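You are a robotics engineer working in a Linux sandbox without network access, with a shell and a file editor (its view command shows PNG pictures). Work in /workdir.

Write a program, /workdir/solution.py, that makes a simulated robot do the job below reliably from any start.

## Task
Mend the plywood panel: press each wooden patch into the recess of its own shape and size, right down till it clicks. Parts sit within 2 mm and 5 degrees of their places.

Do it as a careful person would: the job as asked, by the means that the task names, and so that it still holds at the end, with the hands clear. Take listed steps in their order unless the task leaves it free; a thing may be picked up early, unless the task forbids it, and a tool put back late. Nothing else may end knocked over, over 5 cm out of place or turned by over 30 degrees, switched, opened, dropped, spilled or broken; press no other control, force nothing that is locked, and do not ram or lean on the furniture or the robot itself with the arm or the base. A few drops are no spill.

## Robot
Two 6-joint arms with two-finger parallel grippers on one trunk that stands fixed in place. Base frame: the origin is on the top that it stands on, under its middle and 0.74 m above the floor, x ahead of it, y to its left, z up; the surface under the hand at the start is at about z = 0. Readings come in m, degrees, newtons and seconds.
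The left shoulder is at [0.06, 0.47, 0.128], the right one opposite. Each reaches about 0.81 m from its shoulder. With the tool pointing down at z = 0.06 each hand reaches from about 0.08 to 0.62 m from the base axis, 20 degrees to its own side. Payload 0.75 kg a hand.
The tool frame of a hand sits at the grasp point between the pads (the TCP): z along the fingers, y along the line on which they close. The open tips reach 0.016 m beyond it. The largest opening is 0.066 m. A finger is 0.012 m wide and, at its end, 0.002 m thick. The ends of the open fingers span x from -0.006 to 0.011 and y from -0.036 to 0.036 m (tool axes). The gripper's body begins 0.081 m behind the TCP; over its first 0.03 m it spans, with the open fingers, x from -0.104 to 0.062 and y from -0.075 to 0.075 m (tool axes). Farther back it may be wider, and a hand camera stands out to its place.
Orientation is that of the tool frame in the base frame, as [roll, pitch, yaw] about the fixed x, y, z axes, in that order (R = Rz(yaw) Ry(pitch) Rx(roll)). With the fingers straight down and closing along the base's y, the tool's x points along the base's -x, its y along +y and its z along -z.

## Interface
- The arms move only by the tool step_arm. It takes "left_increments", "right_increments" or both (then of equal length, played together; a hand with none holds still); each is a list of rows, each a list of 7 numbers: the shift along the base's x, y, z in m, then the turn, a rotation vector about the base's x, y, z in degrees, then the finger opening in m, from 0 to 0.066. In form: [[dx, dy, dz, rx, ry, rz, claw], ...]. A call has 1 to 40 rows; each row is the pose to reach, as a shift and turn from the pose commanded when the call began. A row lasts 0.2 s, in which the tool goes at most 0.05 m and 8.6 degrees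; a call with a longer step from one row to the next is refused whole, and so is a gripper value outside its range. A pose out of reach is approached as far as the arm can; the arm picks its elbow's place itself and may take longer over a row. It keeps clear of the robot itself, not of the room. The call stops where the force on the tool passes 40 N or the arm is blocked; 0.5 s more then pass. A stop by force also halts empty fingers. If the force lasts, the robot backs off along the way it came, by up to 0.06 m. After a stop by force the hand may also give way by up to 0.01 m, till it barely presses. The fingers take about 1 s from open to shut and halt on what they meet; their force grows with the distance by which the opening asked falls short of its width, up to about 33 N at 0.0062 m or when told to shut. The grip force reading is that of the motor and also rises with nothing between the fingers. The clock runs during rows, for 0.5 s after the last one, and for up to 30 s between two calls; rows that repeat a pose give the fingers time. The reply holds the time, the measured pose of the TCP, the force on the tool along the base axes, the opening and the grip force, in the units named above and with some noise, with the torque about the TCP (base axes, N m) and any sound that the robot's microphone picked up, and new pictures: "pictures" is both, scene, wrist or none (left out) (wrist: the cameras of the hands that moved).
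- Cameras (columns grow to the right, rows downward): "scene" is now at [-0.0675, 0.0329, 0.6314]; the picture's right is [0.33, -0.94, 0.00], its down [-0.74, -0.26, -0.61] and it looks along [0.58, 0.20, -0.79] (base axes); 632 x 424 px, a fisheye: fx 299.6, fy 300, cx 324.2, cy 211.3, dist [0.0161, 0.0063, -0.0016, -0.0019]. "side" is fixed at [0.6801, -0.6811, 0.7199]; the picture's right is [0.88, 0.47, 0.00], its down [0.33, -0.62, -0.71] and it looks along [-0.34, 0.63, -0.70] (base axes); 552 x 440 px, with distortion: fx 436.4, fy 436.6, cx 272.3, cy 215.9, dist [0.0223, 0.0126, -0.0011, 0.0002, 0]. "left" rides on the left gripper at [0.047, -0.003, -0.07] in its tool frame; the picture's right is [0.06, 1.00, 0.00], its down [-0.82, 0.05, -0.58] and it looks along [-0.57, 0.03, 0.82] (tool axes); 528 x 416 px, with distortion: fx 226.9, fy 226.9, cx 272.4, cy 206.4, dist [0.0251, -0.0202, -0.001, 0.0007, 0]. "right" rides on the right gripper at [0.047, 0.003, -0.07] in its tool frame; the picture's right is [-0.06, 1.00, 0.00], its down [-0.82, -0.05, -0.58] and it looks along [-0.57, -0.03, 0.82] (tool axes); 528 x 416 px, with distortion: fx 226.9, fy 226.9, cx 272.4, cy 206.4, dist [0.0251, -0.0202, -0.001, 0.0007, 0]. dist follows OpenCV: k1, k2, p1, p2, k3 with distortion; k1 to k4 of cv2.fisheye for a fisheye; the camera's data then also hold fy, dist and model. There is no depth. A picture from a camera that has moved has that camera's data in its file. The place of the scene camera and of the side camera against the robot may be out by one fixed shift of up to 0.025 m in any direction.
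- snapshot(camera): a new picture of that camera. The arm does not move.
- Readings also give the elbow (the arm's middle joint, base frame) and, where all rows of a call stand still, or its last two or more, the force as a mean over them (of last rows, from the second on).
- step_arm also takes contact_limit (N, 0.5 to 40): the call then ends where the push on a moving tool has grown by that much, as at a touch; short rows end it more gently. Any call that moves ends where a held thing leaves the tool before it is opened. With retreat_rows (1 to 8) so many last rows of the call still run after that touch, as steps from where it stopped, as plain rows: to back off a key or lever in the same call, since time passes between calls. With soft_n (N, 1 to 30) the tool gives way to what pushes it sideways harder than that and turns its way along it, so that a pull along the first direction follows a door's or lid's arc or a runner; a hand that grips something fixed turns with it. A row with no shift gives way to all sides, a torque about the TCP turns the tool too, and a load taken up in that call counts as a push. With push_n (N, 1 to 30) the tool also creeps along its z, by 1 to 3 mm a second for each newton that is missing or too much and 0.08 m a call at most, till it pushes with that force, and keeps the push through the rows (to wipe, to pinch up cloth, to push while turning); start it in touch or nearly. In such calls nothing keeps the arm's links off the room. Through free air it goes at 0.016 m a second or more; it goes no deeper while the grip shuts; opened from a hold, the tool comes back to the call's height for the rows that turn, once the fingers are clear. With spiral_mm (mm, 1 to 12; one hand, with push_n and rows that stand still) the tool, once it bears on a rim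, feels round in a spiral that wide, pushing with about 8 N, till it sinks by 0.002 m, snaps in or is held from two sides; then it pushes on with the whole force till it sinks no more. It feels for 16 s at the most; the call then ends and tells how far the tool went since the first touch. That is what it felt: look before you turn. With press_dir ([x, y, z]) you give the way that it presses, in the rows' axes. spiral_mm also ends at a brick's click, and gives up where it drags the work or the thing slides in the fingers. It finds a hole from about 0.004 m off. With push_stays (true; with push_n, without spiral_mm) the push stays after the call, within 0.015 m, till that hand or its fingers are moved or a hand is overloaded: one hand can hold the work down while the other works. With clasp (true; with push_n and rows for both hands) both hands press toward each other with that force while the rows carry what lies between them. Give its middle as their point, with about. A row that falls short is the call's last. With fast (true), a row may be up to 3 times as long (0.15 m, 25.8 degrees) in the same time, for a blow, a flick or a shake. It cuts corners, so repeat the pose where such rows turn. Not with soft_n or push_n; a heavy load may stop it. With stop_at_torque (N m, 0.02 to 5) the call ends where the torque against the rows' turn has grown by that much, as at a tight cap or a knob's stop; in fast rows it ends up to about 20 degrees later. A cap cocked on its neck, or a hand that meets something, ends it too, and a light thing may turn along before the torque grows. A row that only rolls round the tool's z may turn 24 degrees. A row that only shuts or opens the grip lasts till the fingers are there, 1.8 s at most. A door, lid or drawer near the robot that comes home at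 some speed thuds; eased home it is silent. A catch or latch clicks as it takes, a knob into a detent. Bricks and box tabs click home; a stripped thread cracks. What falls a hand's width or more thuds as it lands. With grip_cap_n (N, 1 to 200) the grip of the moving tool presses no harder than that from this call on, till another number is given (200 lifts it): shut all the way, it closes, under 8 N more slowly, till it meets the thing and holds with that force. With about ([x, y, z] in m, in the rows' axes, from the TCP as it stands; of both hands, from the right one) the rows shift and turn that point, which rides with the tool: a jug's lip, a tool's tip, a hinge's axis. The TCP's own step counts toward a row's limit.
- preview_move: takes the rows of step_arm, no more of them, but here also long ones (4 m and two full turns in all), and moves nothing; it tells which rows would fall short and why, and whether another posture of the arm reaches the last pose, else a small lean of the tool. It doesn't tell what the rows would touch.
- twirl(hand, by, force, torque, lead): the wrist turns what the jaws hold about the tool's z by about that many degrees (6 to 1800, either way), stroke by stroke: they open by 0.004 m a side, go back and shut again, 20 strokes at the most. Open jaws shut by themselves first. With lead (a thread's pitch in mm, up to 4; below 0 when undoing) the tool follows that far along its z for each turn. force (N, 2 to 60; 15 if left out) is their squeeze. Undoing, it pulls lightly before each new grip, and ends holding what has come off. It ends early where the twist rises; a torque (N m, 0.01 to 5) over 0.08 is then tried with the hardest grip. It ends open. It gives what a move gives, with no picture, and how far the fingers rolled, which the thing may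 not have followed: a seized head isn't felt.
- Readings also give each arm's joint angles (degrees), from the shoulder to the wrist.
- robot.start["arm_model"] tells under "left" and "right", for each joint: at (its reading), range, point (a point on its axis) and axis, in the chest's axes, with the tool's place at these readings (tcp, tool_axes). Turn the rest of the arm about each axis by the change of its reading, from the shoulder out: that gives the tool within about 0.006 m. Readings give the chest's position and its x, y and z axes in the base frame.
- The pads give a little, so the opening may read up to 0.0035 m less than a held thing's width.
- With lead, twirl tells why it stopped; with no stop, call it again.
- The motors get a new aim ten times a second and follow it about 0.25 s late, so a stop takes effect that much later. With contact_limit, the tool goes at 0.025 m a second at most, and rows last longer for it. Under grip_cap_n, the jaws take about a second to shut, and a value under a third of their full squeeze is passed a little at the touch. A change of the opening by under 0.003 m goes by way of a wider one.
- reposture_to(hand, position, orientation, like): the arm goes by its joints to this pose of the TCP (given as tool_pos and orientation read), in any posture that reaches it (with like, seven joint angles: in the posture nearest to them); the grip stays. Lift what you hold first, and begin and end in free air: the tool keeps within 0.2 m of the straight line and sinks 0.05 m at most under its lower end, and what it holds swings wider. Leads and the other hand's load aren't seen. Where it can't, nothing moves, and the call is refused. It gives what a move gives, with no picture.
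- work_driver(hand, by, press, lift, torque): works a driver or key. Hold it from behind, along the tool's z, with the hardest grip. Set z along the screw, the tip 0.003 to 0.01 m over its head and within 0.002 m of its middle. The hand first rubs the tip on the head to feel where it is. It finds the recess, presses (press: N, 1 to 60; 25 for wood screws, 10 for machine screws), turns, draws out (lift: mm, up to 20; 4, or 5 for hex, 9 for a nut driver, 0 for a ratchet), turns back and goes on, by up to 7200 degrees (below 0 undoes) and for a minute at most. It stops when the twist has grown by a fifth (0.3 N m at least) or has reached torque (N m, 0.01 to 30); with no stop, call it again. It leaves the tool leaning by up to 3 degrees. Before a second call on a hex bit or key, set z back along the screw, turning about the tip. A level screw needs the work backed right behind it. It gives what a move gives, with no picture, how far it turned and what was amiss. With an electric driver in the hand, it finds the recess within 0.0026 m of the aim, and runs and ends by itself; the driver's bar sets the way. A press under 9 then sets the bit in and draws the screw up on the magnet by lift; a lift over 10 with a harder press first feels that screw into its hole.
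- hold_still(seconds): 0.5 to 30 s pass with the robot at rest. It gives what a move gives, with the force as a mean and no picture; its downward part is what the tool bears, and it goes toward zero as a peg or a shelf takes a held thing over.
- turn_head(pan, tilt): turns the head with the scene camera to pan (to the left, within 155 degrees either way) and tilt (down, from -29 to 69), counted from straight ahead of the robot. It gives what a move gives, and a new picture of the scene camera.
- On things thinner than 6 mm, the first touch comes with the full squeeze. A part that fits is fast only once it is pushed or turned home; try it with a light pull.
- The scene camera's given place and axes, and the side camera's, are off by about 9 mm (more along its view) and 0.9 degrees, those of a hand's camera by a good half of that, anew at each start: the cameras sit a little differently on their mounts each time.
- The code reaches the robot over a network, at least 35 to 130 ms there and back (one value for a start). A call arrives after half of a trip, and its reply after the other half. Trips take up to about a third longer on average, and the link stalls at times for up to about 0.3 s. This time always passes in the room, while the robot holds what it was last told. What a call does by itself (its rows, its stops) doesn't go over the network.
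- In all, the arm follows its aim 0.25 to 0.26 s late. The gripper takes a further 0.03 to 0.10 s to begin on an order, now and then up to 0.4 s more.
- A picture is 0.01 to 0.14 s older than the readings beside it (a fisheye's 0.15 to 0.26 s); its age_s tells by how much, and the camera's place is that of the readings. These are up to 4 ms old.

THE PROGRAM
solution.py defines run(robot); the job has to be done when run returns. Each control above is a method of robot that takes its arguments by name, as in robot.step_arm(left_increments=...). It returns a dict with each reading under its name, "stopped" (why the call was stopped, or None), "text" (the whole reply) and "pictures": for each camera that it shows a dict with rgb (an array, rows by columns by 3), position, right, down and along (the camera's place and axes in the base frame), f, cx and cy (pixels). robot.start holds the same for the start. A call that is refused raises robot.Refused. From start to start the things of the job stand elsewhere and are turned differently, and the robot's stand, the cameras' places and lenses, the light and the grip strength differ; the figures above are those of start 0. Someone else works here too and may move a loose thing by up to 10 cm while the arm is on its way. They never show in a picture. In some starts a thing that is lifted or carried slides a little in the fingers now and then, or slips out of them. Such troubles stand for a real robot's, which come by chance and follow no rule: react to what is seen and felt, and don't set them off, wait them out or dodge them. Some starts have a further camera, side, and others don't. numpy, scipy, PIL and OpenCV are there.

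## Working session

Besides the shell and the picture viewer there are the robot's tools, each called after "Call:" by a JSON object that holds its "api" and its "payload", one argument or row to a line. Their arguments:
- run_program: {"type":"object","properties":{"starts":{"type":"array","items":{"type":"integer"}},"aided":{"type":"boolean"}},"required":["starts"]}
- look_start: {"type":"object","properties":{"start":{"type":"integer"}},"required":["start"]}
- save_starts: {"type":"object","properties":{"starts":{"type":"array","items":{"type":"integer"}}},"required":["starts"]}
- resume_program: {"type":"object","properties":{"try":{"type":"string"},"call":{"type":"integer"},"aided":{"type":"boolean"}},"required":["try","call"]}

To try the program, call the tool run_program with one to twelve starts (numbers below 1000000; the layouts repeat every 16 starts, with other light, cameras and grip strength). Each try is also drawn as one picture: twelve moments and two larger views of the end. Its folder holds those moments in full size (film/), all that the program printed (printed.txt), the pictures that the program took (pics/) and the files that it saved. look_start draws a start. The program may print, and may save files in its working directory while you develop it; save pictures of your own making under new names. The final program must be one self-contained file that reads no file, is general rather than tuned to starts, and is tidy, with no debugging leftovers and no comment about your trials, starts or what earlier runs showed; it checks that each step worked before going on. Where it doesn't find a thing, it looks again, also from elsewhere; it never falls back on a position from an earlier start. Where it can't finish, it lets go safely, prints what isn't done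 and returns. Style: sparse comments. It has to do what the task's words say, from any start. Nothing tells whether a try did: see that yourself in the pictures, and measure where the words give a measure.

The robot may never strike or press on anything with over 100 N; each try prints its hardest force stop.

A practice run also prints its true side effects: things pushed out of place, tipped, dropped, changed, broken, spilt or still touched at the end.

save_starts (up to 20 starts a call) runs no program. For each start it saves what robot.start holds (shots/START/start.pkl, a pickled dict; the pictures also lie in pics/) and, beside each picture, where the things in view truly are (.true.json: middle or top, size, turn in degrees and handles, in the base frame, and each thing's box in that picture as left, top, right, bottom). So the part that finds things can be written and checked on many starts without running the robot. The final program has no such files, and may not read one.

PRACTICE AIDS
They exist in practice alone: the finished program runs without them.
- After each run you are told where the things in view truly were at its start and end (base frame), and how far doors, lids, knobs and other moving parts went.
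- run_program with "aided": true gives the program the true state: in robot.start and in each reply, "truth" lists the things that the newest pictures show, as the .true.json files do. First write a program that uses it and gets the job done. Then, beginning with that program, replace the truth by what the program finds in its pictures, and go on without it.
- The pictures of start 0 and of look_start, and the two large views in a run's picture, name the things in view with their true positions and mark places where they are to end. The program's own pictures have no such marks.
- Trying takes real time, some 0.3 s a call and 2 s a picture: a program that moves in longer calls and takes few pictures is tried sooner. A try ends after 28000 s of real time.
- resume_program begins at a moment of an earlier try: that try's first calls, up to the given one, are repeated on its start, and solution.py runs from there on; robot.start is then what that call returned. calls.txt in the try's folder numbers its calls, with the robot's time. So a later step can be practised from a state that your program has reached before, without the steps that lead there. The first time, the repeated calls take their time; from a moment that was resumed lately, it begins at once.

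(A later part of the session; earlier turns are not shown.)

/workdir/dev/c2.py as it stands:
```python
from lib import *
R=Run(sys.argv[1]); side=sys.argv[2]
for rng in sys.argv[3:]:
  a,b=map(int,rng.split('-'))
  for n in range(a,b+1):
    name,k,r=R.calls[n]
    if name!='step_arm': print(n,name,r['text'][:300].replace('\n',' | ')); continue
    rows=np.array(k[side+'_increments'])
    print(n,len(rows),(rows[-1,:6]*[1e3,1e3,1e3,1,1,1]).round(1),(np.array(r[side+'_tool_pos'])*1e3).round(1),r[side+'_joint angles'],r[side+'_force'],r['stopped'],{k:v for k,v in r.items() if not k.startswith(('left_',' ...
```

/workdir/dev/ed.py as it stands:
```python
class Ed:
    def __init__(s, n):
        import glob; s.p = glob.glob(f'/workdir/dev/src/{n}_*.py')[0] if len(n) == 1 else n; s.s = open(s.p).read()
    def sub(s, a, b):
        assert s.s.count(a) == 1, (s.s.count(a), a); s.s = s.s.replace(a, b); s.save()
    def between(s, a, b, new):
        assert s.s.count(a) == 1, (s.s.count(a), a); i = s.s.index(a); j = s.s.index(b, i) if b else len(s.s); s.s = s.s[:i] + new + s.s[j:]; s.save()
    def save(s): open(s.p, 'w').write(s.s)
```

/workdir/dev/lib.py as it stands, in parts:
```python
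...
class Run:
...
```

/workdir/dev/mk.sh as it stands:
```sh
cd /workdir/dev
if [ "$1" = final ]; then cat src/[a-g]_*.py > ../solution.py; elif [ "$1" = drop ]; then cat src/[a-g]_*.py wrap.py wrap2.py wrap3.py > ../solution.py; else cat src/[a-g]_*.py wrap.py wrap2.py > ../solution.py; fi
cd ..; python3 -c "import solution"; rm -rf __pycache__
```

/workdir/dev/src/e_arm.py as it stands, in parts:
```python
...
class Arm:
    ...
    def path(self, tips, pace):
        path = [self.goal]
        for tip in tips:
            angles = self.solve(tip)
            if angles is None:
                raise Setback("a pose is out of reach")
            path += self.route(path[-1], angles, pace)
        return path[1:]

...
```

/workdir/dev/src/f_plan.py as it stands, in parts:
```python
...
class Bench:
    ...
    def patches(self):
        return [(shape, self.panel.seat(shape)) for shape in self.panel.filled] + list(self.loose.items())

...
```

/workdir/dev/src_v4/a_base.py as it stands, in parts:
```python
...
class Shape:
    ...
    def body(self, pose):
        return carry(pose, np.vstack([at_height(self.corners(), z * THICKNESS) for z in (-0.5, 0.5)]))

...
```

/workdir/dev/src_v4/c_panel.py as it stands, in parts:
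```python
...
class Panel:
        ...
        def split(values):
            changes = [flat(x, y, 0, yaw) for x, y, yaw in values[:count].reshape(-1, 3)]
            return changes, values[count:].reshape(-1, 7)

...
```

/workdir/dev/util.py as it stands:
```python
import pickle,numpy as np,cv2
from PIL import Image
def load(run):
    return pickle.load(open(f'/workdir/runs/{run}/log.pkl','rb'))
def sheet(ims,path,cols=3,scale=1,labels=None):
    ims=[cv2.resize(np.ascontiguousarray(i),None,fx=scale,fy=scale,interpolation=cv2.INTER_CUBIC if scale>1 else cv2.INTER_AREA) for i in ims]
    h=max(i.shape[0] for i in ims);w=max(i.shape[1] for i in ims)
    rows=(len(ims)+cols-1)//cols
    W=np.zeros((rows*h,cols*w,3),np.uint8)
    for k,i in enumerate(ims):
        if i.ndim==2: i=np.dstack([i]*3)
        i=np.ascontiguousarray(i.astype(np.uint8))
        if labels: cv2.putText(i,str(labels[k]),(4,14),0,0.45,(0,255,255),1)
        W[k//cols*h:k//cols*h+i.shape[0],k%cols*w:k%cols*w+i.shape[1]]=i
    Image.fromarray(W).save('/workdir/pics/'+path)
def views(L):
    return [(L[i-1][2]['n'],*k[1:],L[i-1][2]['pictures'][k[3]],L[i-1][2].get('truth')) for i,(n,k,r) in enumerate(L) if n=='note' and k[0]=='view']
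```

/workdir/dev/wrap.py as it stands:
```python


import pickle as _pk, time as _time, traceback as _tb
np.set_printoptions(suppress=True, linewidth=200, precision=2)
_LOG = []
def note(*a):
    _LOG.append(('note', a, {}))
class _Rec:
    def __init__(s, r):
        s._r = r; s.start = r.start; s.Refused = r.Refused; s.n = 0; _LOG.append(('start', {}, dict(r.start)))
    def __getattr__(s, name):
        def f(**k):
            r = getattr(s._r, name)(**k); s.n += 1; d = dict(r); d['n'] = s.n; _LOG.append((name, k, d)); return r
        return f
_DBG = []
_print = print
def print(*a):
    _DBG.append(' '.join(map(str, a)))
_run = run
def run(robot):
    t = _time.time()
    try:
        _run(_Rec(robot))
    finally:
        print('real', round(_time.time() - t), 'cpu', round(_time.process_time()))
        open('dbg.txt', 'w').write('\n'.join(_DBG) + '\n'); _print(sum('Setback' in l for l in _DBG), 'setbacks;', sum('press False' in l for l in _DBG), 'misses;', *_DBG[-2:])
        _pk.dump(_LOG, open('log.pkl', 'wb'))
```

```bash
cd /workdir/dev && cat > e1.py <<'E'
from ed import Ed
f=Ed('f')
f.sub('''        taken = np.vstack([clutter, *self.failed_spots, *(other.body(pose)[:, :2] for other, pose in self.patches())])
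        spots = spots[cKDTree(taken).query(spots)[0] > shape.length / 2 + 0.025]
''','''        taken = [clutter, *self.failed_spots] + [other.body(pose)[:, :2] for other, pose in self.loose.items()]
        spots = spots[cKDTree(np.vstack(taken)).query(spots)[0] > shape.length / 2 + 0.025]
''')
E
python3 e1.py; sh mk.sh
```

```text
(no output)
```

Call:
{"api": "run_program", "payload": {
  "starts": [100,101,102,103,104,105,106,107,108,109,110,111]
}}

```text
start 100: the program ran to its end; ended at 665 s after 430 calls; force stops 0; side effects: none; picture: runs/017_start100/film.png
truly, at the start (base frame, m): large boat patch middle [0.484, -0.417, 0.008], turned -16.0 degrees; small round patch middle [0.19, -0.394, 0.008], turned 59.0 degrees; small butterfly patch middle [0.183, 0.337, 0.008], turned 21.0 degrees; tiny boat patch middle [0.074, 0.143, 0.008], turned -80.0 degrees; large round patch middle [0.399, 0.319, 0.008], turned -155.0 degrees; medium round patch middle [0.281, -0.486, 0.008], turned -114.0 degrees; small boat patch middle [0.314, -0.386, 0.008], turned 161.0 degrees; medium boat patch middle [0.476, 0.178, 0.008], turned -118.0 degrees; large butterfly patch middle [0.356, 0.225, 0.008], turned -6.0 degrees; plywood panel middle [0.3, -0.08, 0.009], turned -90.0 degrees
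truly, at the end (base frame, m): large boat patch middle [0.352, 0.082, 0.02], turned 90.0 degrees; small round patch middle [0.378, -0.022, 0.02], turned 85.0 degrees; small butterfly patch middle [0.34, -0.108, 0.02], turned 90.0 degrees; tiny boat patch middle [0.382, -0.19, 0.02], turned -90.0 degrees; large round patch middle [0.342, -0.268, 0.02], turned 105.0 degrees; medium round patch middle [0.234, 0.106, 0.02], turned -23.0 degrees; small boat patch middle [0.264, 0.008, 0.02], turned 90.0 degrees; medium boat patch middle [0.23, -0.105, 0.02], turned -90.0 degrees; large butterfly patch middle [0.248, -0.232, 0.02], turned -90.0 degrees; taped trimmings bundle middle [0.66, -0.6, 0.02], turned -89.0 degrees; plywood panel middle [0.3, -0.08, 0.009], turned -90.0 degrees
1 setbacks; 1 misses; All patches have clicked into their recesses. real 695 cpu 26

start 101: the program ran to its end; ended at 606 s after 372 calls; force stops 0; side effects: none; picture: runs/017_start101/film.png
truly, at the start (base frame, m): large boat patch middle [0.506, -0.411, 0.008], turned 10.0 degrees; small round patch middle [0.227, -0.395, 0.008], turned 80.0 degrees; small butterfly patch middle [0.217, 0.266, 0.008], turned -154.0 degrees; tiny boat patch middle [0.206, 0.144, 0.008], turned -96.0 degrees; large round patch middle [0.413, 0.306, 0.008], turned 66.0 degrees; medium round patch middle [0.295, -0.525, 0.008], turned 20.0 degrees; small boat patch middle [0.285, -0.418, 0.008], turned -90.0 degrees; medium boat patch middle [0.513, 0.285, 0.008], turned 44.0 degrees; large butterfly patch middle [0.394, 0.207, 0.008], turned -93.0 degrees; plywood panel middle [0.35, -0.13, 0.009], turned -90.0 degrees
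truly, at the end (base frame, m): large boat patch middle [0.401, 0.032, 0.02], turned 90.0 degrees; small round patch middle [0.428, -0.072, 0.02], turned 102.0 degrees; small butterfly patch middle [0.39, -0.158, 0.02], turned 90.0 degrees; tiny boat patch middle [0.432, -0.24, 0.02], turned -91.0 degrees; large round patch middle [0.392, -0.318, 0.02], turned -54.0 degrees; medium round patch middle [0.283, 0.056, 0.02], turned 103.0 degrees; small boat patch middle [0.314, -0.042, 0.02], turned -90.0 degrees; medium boat patch middle [0.28, -0.155, 0.02], turned -90.0 degrees; large butterfly patch middle [0.298, -0.282, 0.02], turned -90.0 degrees; plywood panel middle [0.35, -0.13, 0.009], turned -90.0 degrees
0 setbacks; 1 misses; All patches have clicked into their recesses. real 635 cpu 22

start 102: the program ran to its end; ended at 624 s after 390 calls; force stops 0; side effects: none; picture: runs/017_start102/film.png
truly, at the start (base frame, m): large boat patch middle [0.629, -0.389, 0.008], turned -21.0 degrees; small round patch middle [0.185, -0.447, 0.008], turned 127.0 degrees; small butterfly patch middle [0.256, 0.414, 0.008], turned -156.0 degrees; tiny boat patch middle [0.192, 0.176, 0.008], turned 99.0 degrees; large round patch middle [0.507, 0.247, 0.008], turned -146.0 degrees; medium round patch middle [0.496, -0.569, 0.008], turned 39.0 degrees; small boat patch middle [0.526, -0.413, 0.008], turned 22.0 degrees; medium boat patch middle [0.62, 0.12, 0.008], turned -140.0 degrees; large butterfly patch middle [0.366, 0.277, 0.008], turned -87.0 degrees; plywood panel middle [0.35, -0.13, 0.009], turned -90.0 degrees
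truly, at the end (base frame, m): large boat patch middle [0.402, 0.032, 0.02], turned 90.0 degrees; small round patch middle [0.428, -0.072, 0.02], turned -144.0 degrees; small butterfly patch middle [0.39, -0.158, 0.02], turned 90.0 degrees; tiny boat patch middle [0.432, -0.24, 0.02], turned 90.0 degrees; large round patch middle [0.392, -0.318, 0.02], turned 131.0 degrees; medium round patch middle [0.284, 0.056, 0.02], turned 132.0 degrees; small boat patch middle [0.314, -0.042, 0.02], turned 90.0 degrees; medium boat patch middle [0.28, -0.155, 0.02], turned 90.0 degrees; large butterfly patch middle [0.298, -0.282, 0.02], turned -90.0 degrees; plywood panel middle [0.35, -0.13, 0.009], turned -90.0 degrees
0 setbacks; 0 misses; All patches have clicked into their recesses. real 646 cpu 22

start 103: the program ran to its end; ended at 624 s after 410 calls; force stops 0; side effects: none; picture: runs/017_start103/film.png
truly, at the start (base frame, m): large boat patch middle [0.435, -0.441, 0.008], turned -84.0 degrees; small round patch middle [0.176, -0.482, 0.008], turned -12.0 degrees; small butterfly patch middle [0.13, 0.357, 0.008], turned -50.0 degrees; tiny boat patch middle [0.276, 0.242, 0.008], turned 70.0 degrees; large round patch middle [0.332, 0.355, 0.008], turned 57.0 degrees; medium round patch middle [0.353, -0.553, 0.008], turned 102.0 degrees; small boat patch middle [0.345, -0.436, 0.008], turned -150.0 degrees; medium boat patch middle [0.59, 0.179, 0.008], turned 25.0 degrees; large butterfly patch middle [0.369, 0.232, 0.008], turned -130.0 degrees; plywood panel middle [0.35, -0.13, 0.009], turned -90.0 degrees
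truly, at the end (base frame, m): large boat patch middle [0.401, 0.032, 0.02], turned 90.0 degrees; small round patch middle [0.427, -0.072, 0.02], turned 34.0 degrees; small butterfly patch middle [0.39, -0.158, 0.02], turned 91.0 degrees; tiny boat patch middle [0.432, -0.24, 0.02], turned 90.0 degrees; large round patch middle [0.392, -0.318, 0.02], turned -55.0 degrees; medium round patch middle [0.283, 0.056, 0.02], turned -178.0 degrees; small boat patch middle [0.313, -0.042, 0.02], turned -90.0 degrees; medium boat patch middle [0.28, -0.155, 0.02], turned -90.0 degrees; large butterfly patch middle [0.298, -0.282, 0.02], turned 90.0 degrees; plywood panel middle [0.35, -0.13, 0.009], turned -90.0 degrees
0 setbacks; 0 misses; All patches have clicked into their recesses. real 668 cpu 23

start 104: the program ran to its end; ended at 598 s after 389 calls; force stops 0; side effects: none; picture: runs/017_start104/film.png
truly, at the start (base frame, m): large boat patch middle [0.371, -0.398, 0.008], turned 7.0 degrees; small round patch middle [0.228, -0.353, 0.008], turned -89.0 degrees; small butterfly patch middle [0.204, 0.407, 0.008], turned -49.0 degrees; tiny boat patch middle [0.129, 0.293, 0.008], turned -91.0 degrees; large round patch middle [0.331, 0.314, 0.008], turned 174.0 degrees; medium round patch middle [0.486, -0.527, 0.008], turned -101.0 degrees; small boat patch middle [0.141, -0.357, 0.008], turned -112.0 degrees; medium boat patch middle [0.471, 0.343, 0.008], turned 155.0 degrees; large butterfly patch middle [0.238, 0.289, 0.008], turned 134.0 degrees; plywood panel middle [0.3, -0.03, 0.009], turned -90.0 degrees
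truly, at the end (base frame, m): large boat patch middle [0.352, 0.132, 0.021], turned 90.0 degrees; small round patch middle [0.378, 0.028, 0.02], turned -25.0 degrees; small butterfly patch middle [0.34, -0.058, 0.02], turned 90.0 degrees; tiny boat patch middle [0.382, -0.14, 0.02], turned -90.0 degrees; large round patch middle [0.342, -0.218, 0.02], turned 79.0 degrees; medium round patch middle [0.234, 0.156, 0.02], turned 21.0 degrees; small boat patch middle [0.264, 0.058, 0.02], turned 90.0 degrees; medium boat patch middle [0.23, -0.055, 0.02], turned 90.0 degrees; large butterfly patch middle [0.248, -0.182, 0.02], turned 90.0 degrees; taped trimmings bundle middle [0.66, -0.55, 0.02], turned -89.0 degrees
0 setbacks; 0 misses; All patches have clicked into their recesses. real 637 cpu 22

start 105: the program ran to its end; ended at 587 s after 369 calls; force stops 0; side effects: none; picture: runs/017_start105/film.png
truly, at the start (base frame, m): large boat patch middle [0.53, -0.326, 0.008], turned -167.0 degrees; small round patch middle [0.209, -0.412, 0.008], turned 1.0 degrees; small butterfly patch middle [0.281, 0.285, 0.008], turned -180.0 degrees; tiny boat patch middle [0.21, 0.211, 0.008], turned -178.0 degrees; large round patch middle [0.36, 0.371, 0.008], turned 153.0 degrees; medium round patch middle [0.385, -0.605, 0.008], turned 129.0 degrees; small boat patch middle [0.421, -0.437, 0.008], turned 5.0 degrees; medium boat patch middle [0.508, 0.247, 0.008], turned -65.0 degrees; large butterfly patch middle [0.328, 0.193, 0.008], turned 69.0 degrees; plywood panel middle [0.3, -0.13, 0.009], turned -90.0 degrees
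truly, at the end (base frame, m): large boat patch middle [0.352, 0.032, 0.02], turned 90.0 degrees; small round patch middle [0.378, -0.072, 0.02], turned 29.0 degrees; small butterfly patch middle [0.34, -0.158, 0.02], turned 90.0 degrees; tiny boat patch middle [0.382, -0.24, 0.02], turned 90.0 degrees; large round patch middle [0.342, -0.318, 0.02], turned 38.0 degrees; medium round patch middle [0.234, 0.056, 0.02], turned -127.0 degrees; small boat patch middle [0.264, -0.042, 0.02], turned 90.0 degrees; medium boat patch middle [0.23, -0.155, 0.02], turned -90.0 degrees; large butterfly patch middle [0.248, -0.282, 0.02], turned 90.0 degrees; plywood panel middle [0.3, -0.13, 0.009], turned -90.0 degrees
1 setbacks; 0 misses; All patches have clicked into their recesses. real 616 cpu 21

start 106: the program ran to its end; ended at 725 s after 473 calls; force stops 0; side effects: none; picture: runs/017_start106/film.png
truly, at the start (base frame, m): large boat patch middle [0.567, -0.339, 0.008], turned 90.0 degrees; small round patch middle [0.177, -0.503, 0.008], turned 164.0 degrees; small butterfly patch middle [0.236, 0.362, 0.008], turned 164.0 degrees; tiny boat patch middle [0.096, 0.191, 0.008], turned -30.0 degrees; large round patch middle [0.392, 0.366, 0.008], turned -38.0 degrees; medium round patch middle [0.279, -0.48, 0.008], turned -156.0 degrees; small boat patch middle [0.346, -0.405, 0.008], turned -94.0 degrees; medium boat patch middle [0.594, 0.251, 0.008], turned 147.0 degrees; large butterfly patch middle [0.386, 0.245, 0.008], turned -143.0 degrees; plywood panel middle [0.3, -0.08, 0.009], turned -90.0 degrees
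truly, at the end (base frame, m): large boat patch middle [0.352, 0.081, 0.02], turned 90.0 degrees; small round patch middle [0.378, -0.023, 0.02], turned 158.0 degrees; small butterfly patch middle [0.34, -0.109, 0.02], turned 90.0 degrees; tiny boat patch middle [0.383, -0.191, 0.02], turned -90.0 degrees; large round patch middle [0.343, -0.269, 0.02], turned -153.0 degrees; medium round patch middle [0.234, 0.105, 0.02], turned -25.0 degrees; small boat patch middle [0.264, 0.007, 0.02], turned -89.0 degrees; medium boat patch middle [0.23, -0.106, 0.02], turned 90.0 degrees; large butterfly patch middle [0.249, -0.233, 0.02], turned 90.0 degrees; taped trimmings bundle middle [0.66, -0.6, 0.02], turned -89.0 degrees; plywood panel middle [0.3, -0.081, 0.009], turned -90.0 degrees
2 setbacks; 0 misses; All patches have clicked into their recesses. real 752 cpu 27

start 107: the program ran to its end; ended at 693 s after 436 calls; force stops 0; side effects: none; picture: runs/017_start107/film.png
truly, at the start (base frame, m): large boat patch middle [0.568, -0.249, 0.008], turned 135.0 degrees; small round patch middle [0.151, -0.265, 0.008], turned -82.0 degrees; small butterfly patch middle [0.26, 0.438, 0.008], turned 102.0 degrees; tiny boat patch middle [0.253, 0.312, 0.008], turned 136.0 degrees; large round patch middle [0.441, 0.384, 0.008], turned 177.0 degrees; medium round patch middle [0.358, -0.502, 0.008], turned -107.0 degrees; small boat patch middle [0.319, -0.384, 0.008], turned 94.0 degrees; medium boat patch middle [0.527, 0.26, 0.008], turned -2.0 degrees; large butterfly patch middle [0.358, 0.306, 0.008], turned 116.0 degrees; plywood panel middle [0.3, -0.03, 0.009], turned -90.0 degrees
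truly, at the end (base frame, m): large boat patch middle [0.352, 0.132, 0.02], turned -90.0 degrees; small round patch middle [0.378, 0.028, 0.02], turned -45.0 degrees; small butterfly patch middle [0.34, -0.058, 0.02], turned 90.0 degrees; tiny boat patch middle [0.382, -0.14, 0.02], turned 90.0 degrees; large round patch middle [0.343, -0.218, 0.02], turned 66.0 degrees; medium round patch middle [0.234, 0.156, 0.02], turned 10.0 degrees; small boat patch middle [0.264, 0.058, 0.02], turned 90.0 degrees; medium boat patch middle [0.23, -0.055, 0.02], turned -90.0 degrees; large butterfly patch middle [0.249, -0.182, 0.02], turned 90.0 degrees; taped trimmings bundle middle [0.66, -0.55, 0.02], turned -89.0 degrees
1 setbacks; 1 misses; All patches have clicked into their recesses. real 709 cpu 25

start 108: the program ran to its end; ended at 706 s after 511 calls; force stops 0; side effects: none; picture: runs/017_start108/film.png
truly, at the start (base frame, m): large boat patch middle [0.447, -0.328, 0.008], turned -172.0 degrees; small round patch middle [0.108, -0.344, 0.008], turned 176.0 degrees; small butterfly patch middle [0.337, 0.425, 0.008], turned 36.0 degrees; tiny boat patch middle [0.151, 0.142, 0.008], turned -67.0 degrees; large round patch middle [0.355, 0.319, 0.008], turned -40.0 degrees; medium round patch middle [0.443, -0.446, 0.008], turned 56.0 degrees; small boat patch middle [0.3, -0.338, 0.008], turned 159.0 degrees; medium boat patch middle [0.478, 0.271, 0.008], turned 136.0 degrees; large butterfly patch middle [0.552, 0.144, 0.008], turned 179.0 degrees; plywood panel middle [0.35, -0.03, 0.009], turned -90.0 degrees
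truly, at the end (base frame, m): large boat patch middle [0.402, 0.131, 0.02], turned -90.0 degrees; small round patch middle [0.428, 0.027, 0.02], turned 29.0 degrees; small butterfly patch middle [0.39, -0.059, 0.02], turned 90.0 degrees; tiny boat patch middle [0.432, -0.141, 0.021], turned 90.0 degrees; large round patch middle [0.392, -0.219, 0.02], turned -122.0 degrees; medium round patch middle [0.284, 0.155, 0.02], turned 171.0 degrees; small boat patch middle [0.314, 0.057, 0.02], turned -89.0 degrees; medium boat patch middle [0.28, -0.056, 0.02], turned 90.0 degrees; large butterfly patch middle [0.298, -0.183, 0.02], turned -90.0 degrees
1 setbacks; 1 misses; All patches have clicked into their recesses. real 757 cpu 28

start 109: the program ran to its end; ended at 653 s after 406 calls; force stops 0; side effects: none; picture: runs/017_start109/film.png
truly, at the start (base frame, m): large boat patch middle [0.465, -0.43, 0.008], turned -62.0 degrees; small round patch middle [0.189, -0.519, 0.008], turned 41.0 degrees; small butterfly patch middle [0.312, 0.248, 0.008], turned -66.0 degrees; tiny boat patch middle [0.167, 0.151, 0.008], turned -117.0 degrees; large round patch middle [0.397, 0.319, 0.008], turned -13.0 degrees; medium round patch middle [0.286, -0.413, 0.008], turned -115.0 degrees; small boat patch middle [0.387, -0.447, 0.008], turned 108.0 degrees; medium boat patch middle [0.526, 0.241, 0.008], turned 100.0 degrees; large butterfly patch middle [0.394, 0.214, 0.008], turned -11.0 degrees; plywood panel middle [0.35, -0.13, 0.009], turned -90.0 degrees
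truly, at the end (base frame, m): large boat patch middle [0.402, 0.031, 0.02], turned 89.0 degrees; small round patch middle [0.428, -0.073, 0.02], turned 117.0 degrees; small butterfly patch middle [0.389, -0.159, 0.02], turned -90.0 degrees; tiny boat patch middle [0.431, -0.241, 0.02], turned -90.0 degrees; large round patch middle [0.391, -0.319, 0.02], turned -135.0 degrees; medium round patch middle [0.284, 0.056, 0.02], turned -52.0 degrees; small boat patch middle [0.314, -0.042, 0.02], turned -90.0 degrees; medium boat patch middle [0.279, -0.155, 0.02], turned 90.0 degrees; large butterfly patch middle [0.297, -0.282, 0.02], turned 90.0 degrees; plywood panel middle [0.349, -0.13, 0.009], turned -90.0 degrees
1 setbacks; 3 misses; All patches have clicked into their recesses. real 707 cpu 25

start 110: the program ran to its end; ended at 641 s after 423 calls; force stops 0; side effects: none; picture: runs/017_start110/film.png
truly, at the start (base frame, m): large boat patch middle [0.418, -0.305, 0.008], turned 89.0 degrees; small round patch middle [0.092, -0.193, 0.008], turned -179.0 degrees; small butterfly patch middle [0.364, 0.514, 0.008], turned 119.0 degrees; tiny boat patch middle [0.186, 0.434, 0.008], turned -157.0 degrees; large round patch middle [0.327, 0.383, 0.008], turned 154.0 degrees; medium round patch middle [0.093, -0.244, 0.008], turned 48.0 degrees; small boat patch middle [0.219, -0.255, 0.008], turned 147.0 degrees; medium boat patch middle [0.44, 0.401, 0.008], turned -156.0 degrees; large butterfly patch middle [0.415, 0.328, 0.008], turned 7.0 degrees; plywood panel middle [0.3, 0.02, 0.009], turned -90.0 degrees
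truly, at the end (base frame, m): large boat patch middle [0.352, 0.182, 0.02], turned 90.0 degrees; small round patch middle [0.378, 0.078, 0.02], turned -125.0 degrees; small butterfly patch middle [0.34, -0.008, 0.02], turned -90.0 degrees; tiny boat patch middle [0.382, -0.09, 0.02], turned -90.0 degrees; large round patch middle [0.342, -0.168, 0.02], turned 79.0 degrees; medium round patch middle [0.234, 0.206, 0.02], turned 79.0 degrees; small boat patch middle [0.264, 0.108, 0.02], turned -90.0 degrees; medium boat patch middle [0.23, -0.005, 0.02], turned 90.0 degrees; large butterfly patch middle [0.248, -0.132, 0.02], turned -90.0 degrees; taped trimmings bundle middle [0.66, -0.5, 0.02], turned -89.0 degrees
1 setbacks; 0 misses; All patches have clicked into their recesses. real 675 cpu 25

start 111: the program ran to its end; ended at 656 s after 399 calls; force stops 0; side effects: none; picture: runs/017_start111/film.png
truly, at the start (base frame, m): large boat patch middle [0.455, -0.414, 0.008], turned -102.0 degrees; small round patch middle [0.288, -0.365, 0.008], turned -49.0 degrees; small butterfly patch middle [0.164, 0.353, 0.008], turned -58.0 degrees; tiny boat patch middle [0.146, 0.146, 0.008], turned 149.0 degrees; large round patch middle [0.451, 0.229, 0.008], turned -97.0 degrees; medium round patch middle [0.424, -0.529, 0.008], turned -82.0 degrees; small boat patch middle [0.371, -0.393, 0.008], turned 32.0 degrees; medium boat patch middle [0.595, 0.23, 0.008], turned -113.0 degrees; large butterfly patch middle [0.375, 0.258, 0.008], turned 68.0 degrees; plywood panel middle [0.35, -0.08, 0.009], turned -90.0 degrees
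truly, at the end (base frame, m): large boat patch middle [0.402, 0.082, 0.02], turned -90.0 degrees; small round patch middle [0.428, -0.022, 0.02], turned -28.0 degrees; small butterfly patch middle [0.39, -0.108, 0.02], turned -90.0 degrees; tiny boat patch middle [0.432, -0.19, 0.02], turned 91.0 degrees; large round patch middle [0.392, -0.268, 0.02], turned 159.0 degrees; medium round patch middle [0.284, 0.106, 0.02], turned 35.0 degrees; small boat patch middle [0.314, 0.008, 0.021], turned 90.0 degrees; medium boat patch middle [0.28, -0.105, 0.02], turned -90.0 degrees; large butterfly patch middle [0.298, -0.232, 0.02], turned 90.0 degrees
0 setbacks; 0 misses; All patches have clicked into their recesses. real 687 cpu 23
```

```bash
cd /workdir/dev && cp -r src src_v5 && python3 story.py 017 | cut -c1-200; cat > c3.py <<'E'
from lib import *
import collections
for r in sys.argv[1:]:
    R=Run(r); print(r,[(n,e[2].get('heard')) for n,e in R.calls.items() if e[2].get('heard')])
E
python3 c3.py 17.104 17.108 17.111 | cut -c1-700;  python3 story.py 017_start104 "large boat" | tail -4 | cut -c1-150; python3 story.py 017_start108 "tiny boat" | tail -4 | cut -c1-150; python3 story.py 017_start111 "small boat" | tail -4 | cut -c1-150
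```

```text
start100 small boat |121 !the fingers are not ro |131 T0.56/z8/t0 CLICK
start100 tiny boat |161 rest |185 in CLICK
start100 small butterfly |373 rest |400 miss CLICK
start101 large butterfly |137 rest |157 miss CLICK
start101 large round |320 rest |341 in CLICK
start102 large boat |165 rest |190 in CLICK
start102 medium round |266 in CLICK
start105 small boat |103 !the fingers are not ro |114 CLICK
start106 medium round |34 rest |54 !the fingers are not ro |73 rest |123 CLICK
start106 large butterfly |213 rest |234 !the held thing left th |250 in
start106 medium boat |296 in CLICK
start106 large round |375 rest |396 in CLICK
start107 small round |204 !the fingers are not ro |215 rest |236 CLICK
start107 medium boat |258 in CLICK
start107 small boat |286 miss rest |320 CLICK
start108 small boat |34 rest |52 miss CLICK
start108 tiny boat |91 rest |112 !the fingers are not ro |125 rest |209 CLICK
start108 large boat |233 rest |252 in CLICK
start108 medium boat |353 in CLICK
start109 large butterfly |144 rest |167 !the held thing left th |183 CLICK
start109 small boat |202 miss miss miss CLICK
start110 large butterfly |79 rest |100 !the fingers are not ro |113 CLICK
start111 small round |34 in CLICK
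start111 medium round |254 rest |278 in CLICK
17.104 [(71, 'snap'), (72, 'pop'), (114, 'snap'), (170, 'snap'), (217, 'snap'), (244, 'snap'), (293, 'snap'), (343, 'snap'), (366, 'snap'), (385, 'snap')]
17.108 [(88, 'snap'), (230, 'snap'), (232, 'pop'), (279, 'snap'), (324, 'snap'), (350, 'snap'), (379, 'snap'), (421, 'snap'), (463, 'snap'), (507, 'snap')]
17.111 [(58, 'snap'), (96, 'snap'), (114, 'snap'), (115, 'pop'), (163, 'snap'), (207, 'snap'), (251, 'snap'), (306, 'snap'), (350, 'snap'), (352, 'pop'), (395, 'snap')]
 [61] shut 0.037 seen 0.75 [ -3.4 -0.2 -0. -0. 0. -179.8] z 6.7
 [63] grip [-3. -0. 0. -0.3 0. 0.3] [0.69, 0.7, 0.78] 0.037 
 [65] grip [-2.6 -0.1 0. -0.4 0. 0.3] [0.62, 0.62, 0.69] 0.037 
 [71] press True CLICK 4 [-0.03 -0.81 -1.27 -0.66 -0.14 -0.24] [0.5, -2.0, 27.4]
 [221] shut 0.0196 seen 0.77 [ -2.9 0.6 -2.2 -0.3 -0.1 -179.9] z 7.2
 [223] grip [-2.9 -0.1 -2.1 -0.4 -0.1 0.6] [0.69, 0.76, 0.77] 0.0196 
 [226] grip [-3.3 -0. -2.1 -0.5 -0.1 0.8] [0.48, 0.49, 0.57] 0.0196 
 [230] press True CLICK 2 [ 0.21 -0.52 -0.58 0.17 0.03 -0.18] [-1.3, -0.4, 14.1]
 [107] shut 0.0248 seen 0.73 [-2.2 -0.1 -1.2 0.2 -0.7 0.3] z 7.3
 [109] grip [-2.1 0.3 -1. -0. -0.7 0.7] [0.71, 0.75, 0.78] 0.0248 
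 [111] grip [-2.3 0.4 -0.8 -0.3 -0.7 0.4] [0.69, 0.75, 0.79] 0.0248 
 [114] press True CLICK 1 [-0.29 -0.01 -1.01 -0.41 0.27 0.42] [4.3, 8.7, 11.9]
```

```bash
cd /workdir/dev && cat > c3.py <<'E'
from lib import *
import collections
for pat in sys.argv[1:]:
  for d in sorted(glob.glob(f'/workdir/runs/{pat}*')):
    r=d.split('/')[-1].replace('_start','.')
    R=Run(r); H=[(n,e[2].get('heard')) for n,e in R.calls.items() if e[2].get('heard')]
    print(r,dict(collections.Counter(h for _,h in H)),[(H[i-1],x) for i,x in enumerate(H) if x[1]!='snap'])
E
python3 c3.py 014 016 017 | cut -c1-300; python3 c2.py 17.104 left 66-75 | cut -c1-175;  python3 c2.py 17.108 right 228-233| cut -c1-175; python3 c2.py 17.111 right 112-117| cut -c1-175; python3 -c "
from lib import *
R=Run('17.104'); print(R.calls[72][2]['text'])"
```

```text
014.17 {'snap': 9} []
014.19 {'snap': 9, 'pop': 1} [((223, 'snap'), (224, 'pop'))]
014.20 {'snap': 9, 'pop': 1} [((152, 'snap'), (153, 'pop'))]
014.21 {'snap': 9} []
014.25 {'snap': 9, 'pop': 1} [((123, 'snap'), (124, 'pop'))]
014.31 {'snap': 9} []
014.38 {'snap': 9} []
014.40 {'snap': 9} []
014.42 {'snap': 9, 'pop': 2} [((123, 'snap'), (124, 'pop')), ((230, 'snap'), (233, 'pop'))]
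014.43 {'snap': 9} []
014.44 {'snap': 9} []
014.45 {'snap': 9, 'pop': 2} [((262, 'snap'), (264, 'pop')), ((288, 'snap'), (290, 'pop'))]
016.65 {'snap': 9} []
016.69 {'snap': 9} []
016.70 {'snap': 9} []
016.72 {'snap': 9, 'pop': 2} [((157, 'snap'), (158, 'pop')), ((303, 'snap'), (304, 'pop'))]
016.73 {'snap': 9} []
016.74 {'snap': 9, 'pop': 1} [((201, 'snap'), (232, 'pop'))]
016.75 {'snap': 9} []
016.77 {'snap': 9} []
017.100 {'snap': 9} []
017.101 {'snap': 9} []
017.102 {'snap': 9} []
017.103 {'snap': 9} []
017.104 {'snap': 9, 'pop': 1} [((71, 'snap'), (72, 'pop'))]
017.105 {'snap': 9} []
017.106 {'snap': 9, 'pop': 1} [((272, 'snap'), (273, 'pop'))]
017.107 {'snap': 9} []
017.108 {'snap': 9, 'pop': 1} [((230, 'snap'), (232, 'pop'))]
017.109 {'snap': 9} []
017.110 {'snap': 9} []
017.111 {'snap': 9, 'pop': 2} [((114, 'snap'), (115, 'pop')), ((350, 'snap'), (352, 'pop'))]
66 6 [ 57.5  13.2 -16.4   1.5   0.8  -0.1] [349.2 131.7  62.6] [48.1, 23.5, 0.0, 89.6, 3.1, 68.4, -40.5] [-12.7, 12.4, -1.2] None {"left joints allow a turn about the tool's z
67 3 [ -0.3   2.3 -18.3   0.3  -0.1   0.1] [351.9 131.6  48.7] [48.0, 24.6, 0.0, 90.6, 3.1, 66.0, -40.8] [2.6, -3.7, 6.0] None {"left joints allow a turn about the tool's z of
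68 6 [ -0.    0.1 -14.2   0.   -0.    0.1] [351.6 131.3  37.3] [48.0, 25.4, 0.0, 91.7, 3.3, 63.8, -40.9] [1.3, -3.8, 9.5] None {"left joints allow a turn about the tool's z of
69 3 [ 0.  0. -4.  0. -0.  0.] [351.6 131.3  35.6] [48.0, 25.5, 0.0, 91.8, 3.2, 63.5, -40.8] [-0.6, -1.5, 12.9] None {"left joints allow a turn about the tool's z of": [130.0,
70 3 [ 0.  0. -4.  0. -0.  0.] [351.6 131.3  35.5] [48.0, 25.5, 0.0, 91.8, 3.2, 63.4, -40.8] [-0.2, -2.9, 21.3] None {"left joints allow a turn about the tool's z of": [130.0,
71 3 [ 0.  0. -5.  0. -0.  0.] [351.7 131.2  35.5] [48.0, 25.4, 0.0, 92.0, 3.3, 63.2, -41.0] [0.5, -2.0, 27.4] None {"left joints allow a turn about the tool's z of": [130.0, 
72 1 [ 1.5 -3.8 24.5 -1.6 -1.  -0.3] [351.5 131.5  35.7] [47.9, 25.4, 0.0, 92.0, 3.3, 63.3, -41.1] [-0.8, -1.4, -3.4] None {"left joints allow a turn about the tool's z of": [
73 1 [0. 0. 0. 0. 0. 0.] [352.6 132.   35.9] [47.8, 25.4, 0.0, 92.0, 3.3, 63.1, -41.2] [8.5, -12.2, 1.2] None {"left joints allow a turn about the tool's z of": [130.0, -210.0
74 6 [ 2.2  1.1 61.1 -1.2 -0.9 -0.5] [354.8 133.2  86.3] [47.5, 21.7, 0.0, 87.6, 3.1, 71.3, -41.4] [-2.2, 1.8, -9.1] None {"left joints allow a turn about the tool's z of": [1
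75 12 [-23.9 182.   -3.1   1.7   3.5  66.2] [332.9 311.9  96.2] [28.6, -1.9, 0.0, 118.4, 2.6, 64.3, 5.3] [13.4, -7.7, 0.9] None {"left joints allow a turn about the tool's z o
228 3 [ -0.8   0.2 -17.6  -0.1   0.2  -0.2] [ 434.5 -133.6   49.2] [43.7, 34.3, 0.0, 74.0, -4.6, 71.8, -47.0] [3.2, 2.7, 4.9] None {"right joints allow a turn about the tool's
229 6 [ -1.    0.  -15.2  -0.    0.1   0.1] [ 433.6 -134.1   38.2] [43.6, 34.9, 0.0, 75.1, -4.4, 70.2, -47.1] [1.5, 2.0, 12.1] None {"right joints allow a turn about the tool'
230 3 [-0.1  0.  -4.   0.   0.   0. ] [ 433.6 -134.    36.1] [43.6, 35.0, 0.0, 75.3, -4.4, 69.7, -47.1] [-1.3, -0.4, 14.1] None {"right joints allow a turn about the tool's z 
231 1 [ 2.6  1.7 18.6  1.1 -1.1  0.1] [ 433.1 -134.4   36.2] [43.6, 35.0, 0.0, 75.3, -4.4, 70.0, -47.1] [-12.7, -12.1, -6.3] None {"right joints allow a turn about the tool's 
232 1 [0. 0. 0. 0. 0. 0.] [ 434.  -133.3   37.3] [43.6, 35.0, 0.0, 75.1, -4.4, 69.9, -47.1] [2.9, 1.8, 0.7] None {"right joints allow a turn about the tool's z of": [220.0, -1
233 6 [ 1.   0.6 64.5  0.9 -1.2 -0.6] [ 435.2 -133.6   89.8] [43.6, 32.2, 0.0, 69.5, -4.3, 78.4, -47.4] [0.0, -0.3, -8.4] None {"right joints allow a turn about the tool's z o
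112 5 [ 44.5 -11.7  -1.7   0.1  -0.1   0.2] [315.8   4.8  64.6] [61.3, 42.6, 0.0, 56.0, 1.2, 82.7, -29.6] [-13.3, -21.0, -1.9] None {"right joints allow a turn about the tool'
113 3 [ -3.   -0.7 -18.9  -0.4   0.   -0.1] [315.8   5.2  49.1] [61.3, 43.3, 0.0, 57.6, 1.1, 80.3, -29.6] [-2.6, -3.9, 4.1] None {"right joints allow a turn about the tool's z
114 5 [ -0.6  -0.  -14.6  -0.2   0.1  -0. ] [315.3   5.4  38.4] [61.4, 44.2, 0.0, 58.1, 1.1, 79.3, -29.6] [4.3, 8.7, 11.9] None {"right joints allow a turn about the tool's z 
115 1 [ 2.   2.4 16.2  1.1 -0.4  0.1] [314.9   5.2  39.6] [61.3, 44.2, 0.0, 57.9, 1.2, 79.7, -29.6] [-6.8, -12.4, -3.5] None {"right joints allow a turn about the tool's z of"
116 1 [0. 0. 0. 0. 0. 0.] [314.6   5.6  39.5] [61.3, 44.2, 0.0, 57.9, 1.4, 79.6, -29.6] [1.9, 4.9, 0.3] None {"right joints allow a turn about the tool's z of": [200.0, -140.0
117 6 [-1.6  0.8 66.3  1.5 -0.3  0.2] [314.8   5.9  90.2] [61.3, 42.5, 0.0, 51.2, 1.4, 88.0, -29.6] [-0.8, -1.6, -8.9] None {"right joints allow a turn about the tool's z of":
time_s: 136.5
left_tool_pos: [0.3515, 0.1315, 0.0357]
left_orientation: [-177.3, 1.4, 92.6]
left_force: [-0.8, -1.4, -3.4]
left_ft_torque: [-0.28, -0.26, 0.06]
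left_opening: 0.037
left_grasp_force: 23.8
left_joint angles: [47.9, 25.4, 0.0, 92.0, 3.3, 63.3, -41.1]
left_elbow: [0.1822, 0.334, 0.373]
right_tool_pos: [0.2985, -0.4676, 0.2404]
right_orientation: [-179.6, 1.0, -177.9]
right_force: [4.9, -0.4, 0.5]
right_ft_torque: [0.04, 0.03, 0.04]
right_opening: 0.049
right_grasp_force: 0.1
right_joint angles: [0.9, -23.5, 0.0, 110.9, -0.4, 91.5, -1.2]
right_elbow: [-0.005, -0.4709, 0.4269]
left joints allow a turn about the tool's z of: [130.0, -210.0]
chest position: [-0.0001, 0.0002, 0.1282]
chest axes: [[1.0, 0.0, 0.0], [0.0, 1.0, 0.0], [0.0, 0.0, 1.0]]
head pan, tilt: [0.0, 55.0]
heard: pop
```

```bash
cd /workdir/dev && python3 story.py 016_start74 "large butterfly" | cut -c1-170 | sed -n 9,40p; python3 c2.py 14.42 left 229-234| cut -c1-135; python3 c2.py 14.42 right 229-234 2>/dev/null| cut -c1-135; cat > c4.py <<'E'
from lib import *
R=Run(sys.argv[1]); ims=[];lab=[]
for n in map(int,sys.argv[2].split(',')):
    p=R.calls[n][2]['pictures']; ims+= [x['rgb'] for x in p.values()]; lab+=[n]*len(p)
sheet(ims,'c4.png',cols=min(3,len(ims)),scale=float(sys.argv[3]) if sys.argv[3:] else 0.8,labels=lab)
E
python3 -c "
from lib import *
R=Run('16.74'); print([n for n in R.looks if 215<n<250])"
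```

```text
 [217] DROP [269. 6.] 0 T[0.235, 0.017, 0.026] yaw 77.0 tilt 0
Setback with the large butterfly patch: dropped
|218
 [218] SEARCH
 [220] seen small butterfly 0.89, large round 0.90, medium boat 0.83, small round 0.79, large boat 0.66, small round 0.62, small round 0.55, small rou
 [220] CHANGES [[243.0, 14.0]]
 [222] seen large butterfly 0.66
 [222] inspect True T[0.235, 0.017, 0.026] yaw 77.0 tilt 0
 [223] grasp right patch [250.4 13.2 24.9 -0.1 -0.3 77.6] r 0.517 lean -20 open 58 [ 75. 26. 92. -15. 44. -145.] 1.6s
 [226] seen large butterfly 0.83
 [226] inspect True T[0.235, 0.017, 0.026] yaw 77.0 tilt 0
 [226] grasp right patch [250.7 14. 26. -0. 0. 76.7] r 0.517 lean -10 open 58 [ 73. 31. 81. -8. 59. -151.] 1.4s
 [232] shut 0.0242 seen 0.67 [ -3. 6.1 -6.7 -10. -0.3 -150.7] z 25.5
 [234] grip [ -3.9 -0.5 -6.9 -10. -0.3 1.7] [0.56, 0.57, 0.66] SLID 0.0226 T[0.228, 0.016, 0.057] yaw 48.0 tilt 4
Setback with the large butterfly patch: stopped in row 9 (right hand): the held thing left the tool; the commanded pose is now the measured one
|236
 [236] SEARCH
 [239] seen small butterfly 0.89, large round 0.90, medium boat 0.83, large boat 0.75, small round 0.78, small round 0.61, large butterfly 0.55, mediu
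 [239] CHANGES [[224.0, -25.0]]
 [241] seen large butterfly 0.83
 [241] inspect True T[0.206, -0.024, 0.026] yaw 23.0 tilt 0
 [241] grasp right patch [221. -27. 24.9 0. 0.1 22.4] r 0.473 lean 0 open 42 [73. 30. 84. -3. 66. 50.] 0.1s
 [243] seen large butterfly 0.83
 [243] inspect True T[0.206, -0.024, 0.026] yaw 23.0 tilt 0
 [243] grasp right patch [220.6 -26.9 25.1 -0. -0. 23.1] r 0.473 lean 0 open 42 [73. 30. 84. -3. 66. 50.] 0.1s
 [250] shut 0.023 seen 0.72 [-0.9 -1.4 -2. -0.3 0.7 -0.3] z 24.9
 [252] grip [-0.9 0.3 -2. -0.3 0.7 -0.6] [0.61, 0.61, 0.61] 0.023 T[0.205, -0.022, 0.056] yaw 22.0 tilt 0
 [254] grip [-2.6 0.4 -2. -0.3 0.7 -0.2] [0.67, 0.68, 0.66] SLID 0.0222 T[0.189, -0.223, 0.052] yaw 91.0 tilt 1
 [260] press True CLICK 1 [-0.04 0.39 -0.53 0.2 -0.19 0.07] [0.5, 1.4, 14.2]
229 2 [ 1.3 -0.9 -0.4 -0.4 -0.4 -0.5] [383.1 -21.6  43.1] [49.4, 63.2, 0.0, 22.5, 13.9, 106.6, 57.6] [-5.6, -4.5, 0.5] None {"right joi
230 5 [ 0.9  1.6  1.6  1.  -0.8  0.5] [383.7 -21.2  33.1] [49.4, 62.9, 0.0, 25.0, 13.9, 104.4, 57.3] [7.2, 9.4, 0.3] None {"right joint
231 1 [ -1.5  -0.2 -12.6  -0.9   1.1  -0.4] [383.8 -21.2  33. ] [49.4, 63.2, 0.0, 24.4, 13.9, 104.7, 57.2] [-20.6, -24.3, 0.6] None {"r
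232 1 [0. 0. 0. 0. 0. 0.] [383.6 -20.9  32.7] [49.4, 63.4, 0.0, 24.2, 14.0, 104.8, 57.5] [-17.3, -21.2, -0.6] None {"right joints allow
233 6 [  4.9 -18.8  58.3   0.7  -0.3  -0.2] [387.  -37.   69.1] [47.9, 59.9, 0.0, 24.4, 14.5, 109.3, 57.6] [22.0, 24.1, -1.3] None {"ri
234 18 [ 175.1 -301.6   18.6    9.5  -14.7   95.4] [ 563.1 -336.5   90. ] [16.1, 36.3, 0.0, 62.3, -3.3, 82.0, -73.1] [25.3, 8.5, 0.9] N
[222, 226, 231, 234, 241, 243, 249]Traceback (most recent call last):
  File "/workdir/dev/c2.py", line 8, in <module>
    rows=np.array(k[side+'_increments'])
                  ~^^^^^^^^^^^^^^^^^^^^
KeyError: 'left_increments'
```

```bash
cd /workdir/dev && python3 story.py 014_start42 "small round" | cut -c1-170 | tail -12; grep -A1 "^left\|^right" ../runs/014_start42/dbg.txt | cut -c1-200; python3 c2.py 14.42 right 221-229 | cut -c1-125; cat > c5.py <<'E'
from lib import *
for pat in sys.argv[1:]:
  for d in sorted(glob.glob(f'/workdir/runs/{pat}*')):
    r=d.split('/')[-1].replace('_start','.')
    R=Run(r); o=[]
    for s in ('left','right'):
        E=[(e[2][s+'_joint angles'][3],n) for n,e in R.calls.items() if s+'_joint angles' in e[2]]
        F=[(round(np.linalg.norm(e[2][s+'_force'])),n) for n,e in R.calls.items() if s+'_force' in e[2]]
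        o+=[min(E),round(np.degrees(R.cal[1][s][0][2]),1).item(),max(F)]
    print(r,o,[n for n,e in R.calls.items() if e[0]=='step_arm' and 'out of reach' in e[2]['text']])
E
python3 c5.py 014_start42 016 017
```

```text
|210
 [212] grasp right patch [ 197.6 -498.7 7.5 0. -0. -0. ] r 0.121 lean -20 open 38 [-12. -13. 150. -4. 63. -2.] 0.2s
 [214] seen small round 0.95
 [215] grasp right patch [ 199. -499.4 7.1 -0. 0. -9.6] r 0.122 lean -20 open 38 [-16. -12. 150. -2. 63. 2.] 0.2s
 [220] shut 0.0187 seen 0.95 [ 0.9 0.2 -3.4 -19.7 0.1 10.5] z 6.2
 [222] grip [ -0.4 -0.1 -0.1 -19.7 0.1 0.6] [0.52, 0.67, 0.7] SLID 0.0187 T[0.187, -0.508, 0.046] yaw 164.0 tilt 1
 [224] grip [ 1.5 0. -3.1 -19.7 0.1 -5.8] [0.54, 0.64, 0.66] SLID 0.0187 T[0.382, -0.065, 0.047] yaw 171.0 tilt 1
 [230] press True CLICK 1 [ 0.45 0.28 -2.11 -0.6 0.36 -0.43] [7.2, 9.4, 0.3]
left [ 0.65  0.14 -0.71 -1.06 -3.43  3.57 -1.53  0.75 -0.28 -0.13 -0.14 -0.15 16.23  5.58 -0.14  0.01  0.18 -0.07]
right [-1.24 -0.12  0.24  2.65 -0.11 -0.7  -3.65 -2.89 -2.55  0.1   0.47 -0.01 23.17  3.46  0.02  0.03  0.08 -0.14]
  [34] seen large round 0.92, large butterfly 0.88, tiny boat 0.90, small boat 0.88, small butterfly 0.88, medium boat 0.84, small round 0.90, medium round 0.85, large boat 0.77, tiny boat 0.54, tiny 
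221 6 [14.  -5.  45.4 -0.7 -1.2 -0.4] [ 191.1 -514.9   63.5] [-16.4, -17.1, 0.0, 144.3, -1.8, 73.1, 1.7] [1.0, -0.7, -11.8] N
222 1 [0. 0. 0. 0. 0. 0.] [ 191.4 -515.    63.7] [-16.4, -17.1, 0.0, 144.3, -1.8, 73.1, 1.7] [2.3, -0.7, -10.5] None {"right 
223 25 [193.4 455.1  -3.1   0.3  -1.2   6.5] [387.8 -65.   60.2] [45.9, 47.4, 0.0, 49.6, 13.6, 94.7, 56.8] [-18.0, -19.6, -2.
224 1 [0. 0. 0. 0. 0. 0.] [387.8 -64.9  60.2] [45.9, 47.5, 0.0, 49.6, 13.6, 94.7, 56.8] [-15.9, -17.8, -1.4] None {"right joi
225 5 [-5.3 43.   2.8  0.4  0.1  5.4] [384.  -20.8  61.4] [49.4, 64.5, 0.0, 16.3, 14.5, 110.7, 59.1] [-10.2, -11.4, 0.7] None
226 3 [-4.2 -8.  -4.5  0.7 -1.3  1. ] [378.2 -29.3  39. ] [49.4, 57.4, 0.0, 34.6, 13.4, 100.4, 55.6] [24.6, 28.0, 0.6] None {
227 3 [  1.5   4.7 -16.1  -1.3   1.8  -0.4] [380.6 -23.8  42.5] [49.5, 60.9, 0.0, 27.3, 13.6, 104.3, 56.6] [-20.6, -25.0, -2.
228 2 [ 3.1  0.8  2.   0.4 -0.  -0.5] [381.8 -20.4  44.4] [49.5, 63.2, 0.0, 22.4, 14.3, 106.7, 57.5] [5.9, 8.0, 4.6] None {"r
229 2 [ 1.3 -0.9 -0.4 -0.4 -0.4 -0.5] [383.1 -21.6  43.1] [49.4, 63.2, 0.0, 22.5, 13.9, 106.6, 57.6] [-5.6, -4.5, 0.5] None {
014.42 [(52.6, 347), -0.7, (28, 343), (16.3, 225), 0.2, (37, 226)] []
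016.65 [(45.4, 79), -0.8, (28, 72), (42.8, 1), 0.1, (32, 353)] []
016.69 [(41.9, 175), -0.5, (28, 176), (52.5, 238), 0.3, (29, 239)] []
016.70 [(31.8, 62), -0.2, (36, 61), (17.6, 57), 0.1, (36, 52)] []
016.72 [(46.6, 491), -0.3, (32, 202), (49.4, 1), -0.1, (27, 304)] []
016.73 [(59.7, 442), 0.2, (24, 184), (43.5, 259), -0.0, (32, 215)] []
016.74 [(64.1, 15), -0.8, (23, 468), (42.7, 335), 0.1, (31, 334)] [269]
016.75 [(42.6, 308), -0.4, (28, 310), (43.8, 149), 0.0, (32, 149)] []
016.77 [(48.0, 165), 0.2, (29, 158), (51.3, 544), -0.2, (32, 546)] [339, 340, 341, 342, 343, 344, 345, 346, 347, 358, 359, 360, 361, 362, 363, 364, 365, 366, 377, 378, 379, 380, 381, 382, 383, 384, 385, 495, 496, 497, 498, 499, 500, 501, 502, 503, 515, 516, 517, 518, 519, 520, 521, 522, 523, 534, 535, 536, 537, 538]
017.100 [(58.4, 280), -0.2, (23, 342), (46.3, 320), 0.3, (32, 319)] []
017.101 [(36.3, 137), -0.3, (27, 132), (48.5, 199), 0.1, (29, 200)] []
017.102 [(30.9, 63), -0.3, (33, 204), (19.9, 49), -0.2, (35, 50)] []
017.103 [(25.0, 157), 0.1, (32, 162), (50.3, 233), -0.0, (27, 303)] []
017.104 [(47.5, 159), -0.2, (31, 383), (58.1, 1), -0.1, (23, 237)] []
017.105 [(61.3, 161), 0.2, (26, 267), (49.3, 185), 0.2, (26, 187)] []
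017.106 [(51.6, 321), -0.7, (27, 321), (35.8, 296), 0.3, (33, 416)] []
017.107 [(45.5, 249), -0.4, (28, 251), (43.4, 122), -0.3, (32, 320)] []
017.108 [(48.8, 282), 0.3, (30, 282), (38.3, 344), 0.1, (36, 345)] []
017.109 [(48.6, 144), -0.0, (28, 136), (24.6, 316), -0.0, (35, 307)] []
017.110 [(62.9, 7), 0.0, (23, 280), (32.8, 1), 0.2, (25, 29)] []
017.111 [(29.8, 356), 0.0, (33, 359), (51.2, 45), -0.0, (29, 46)] []
```

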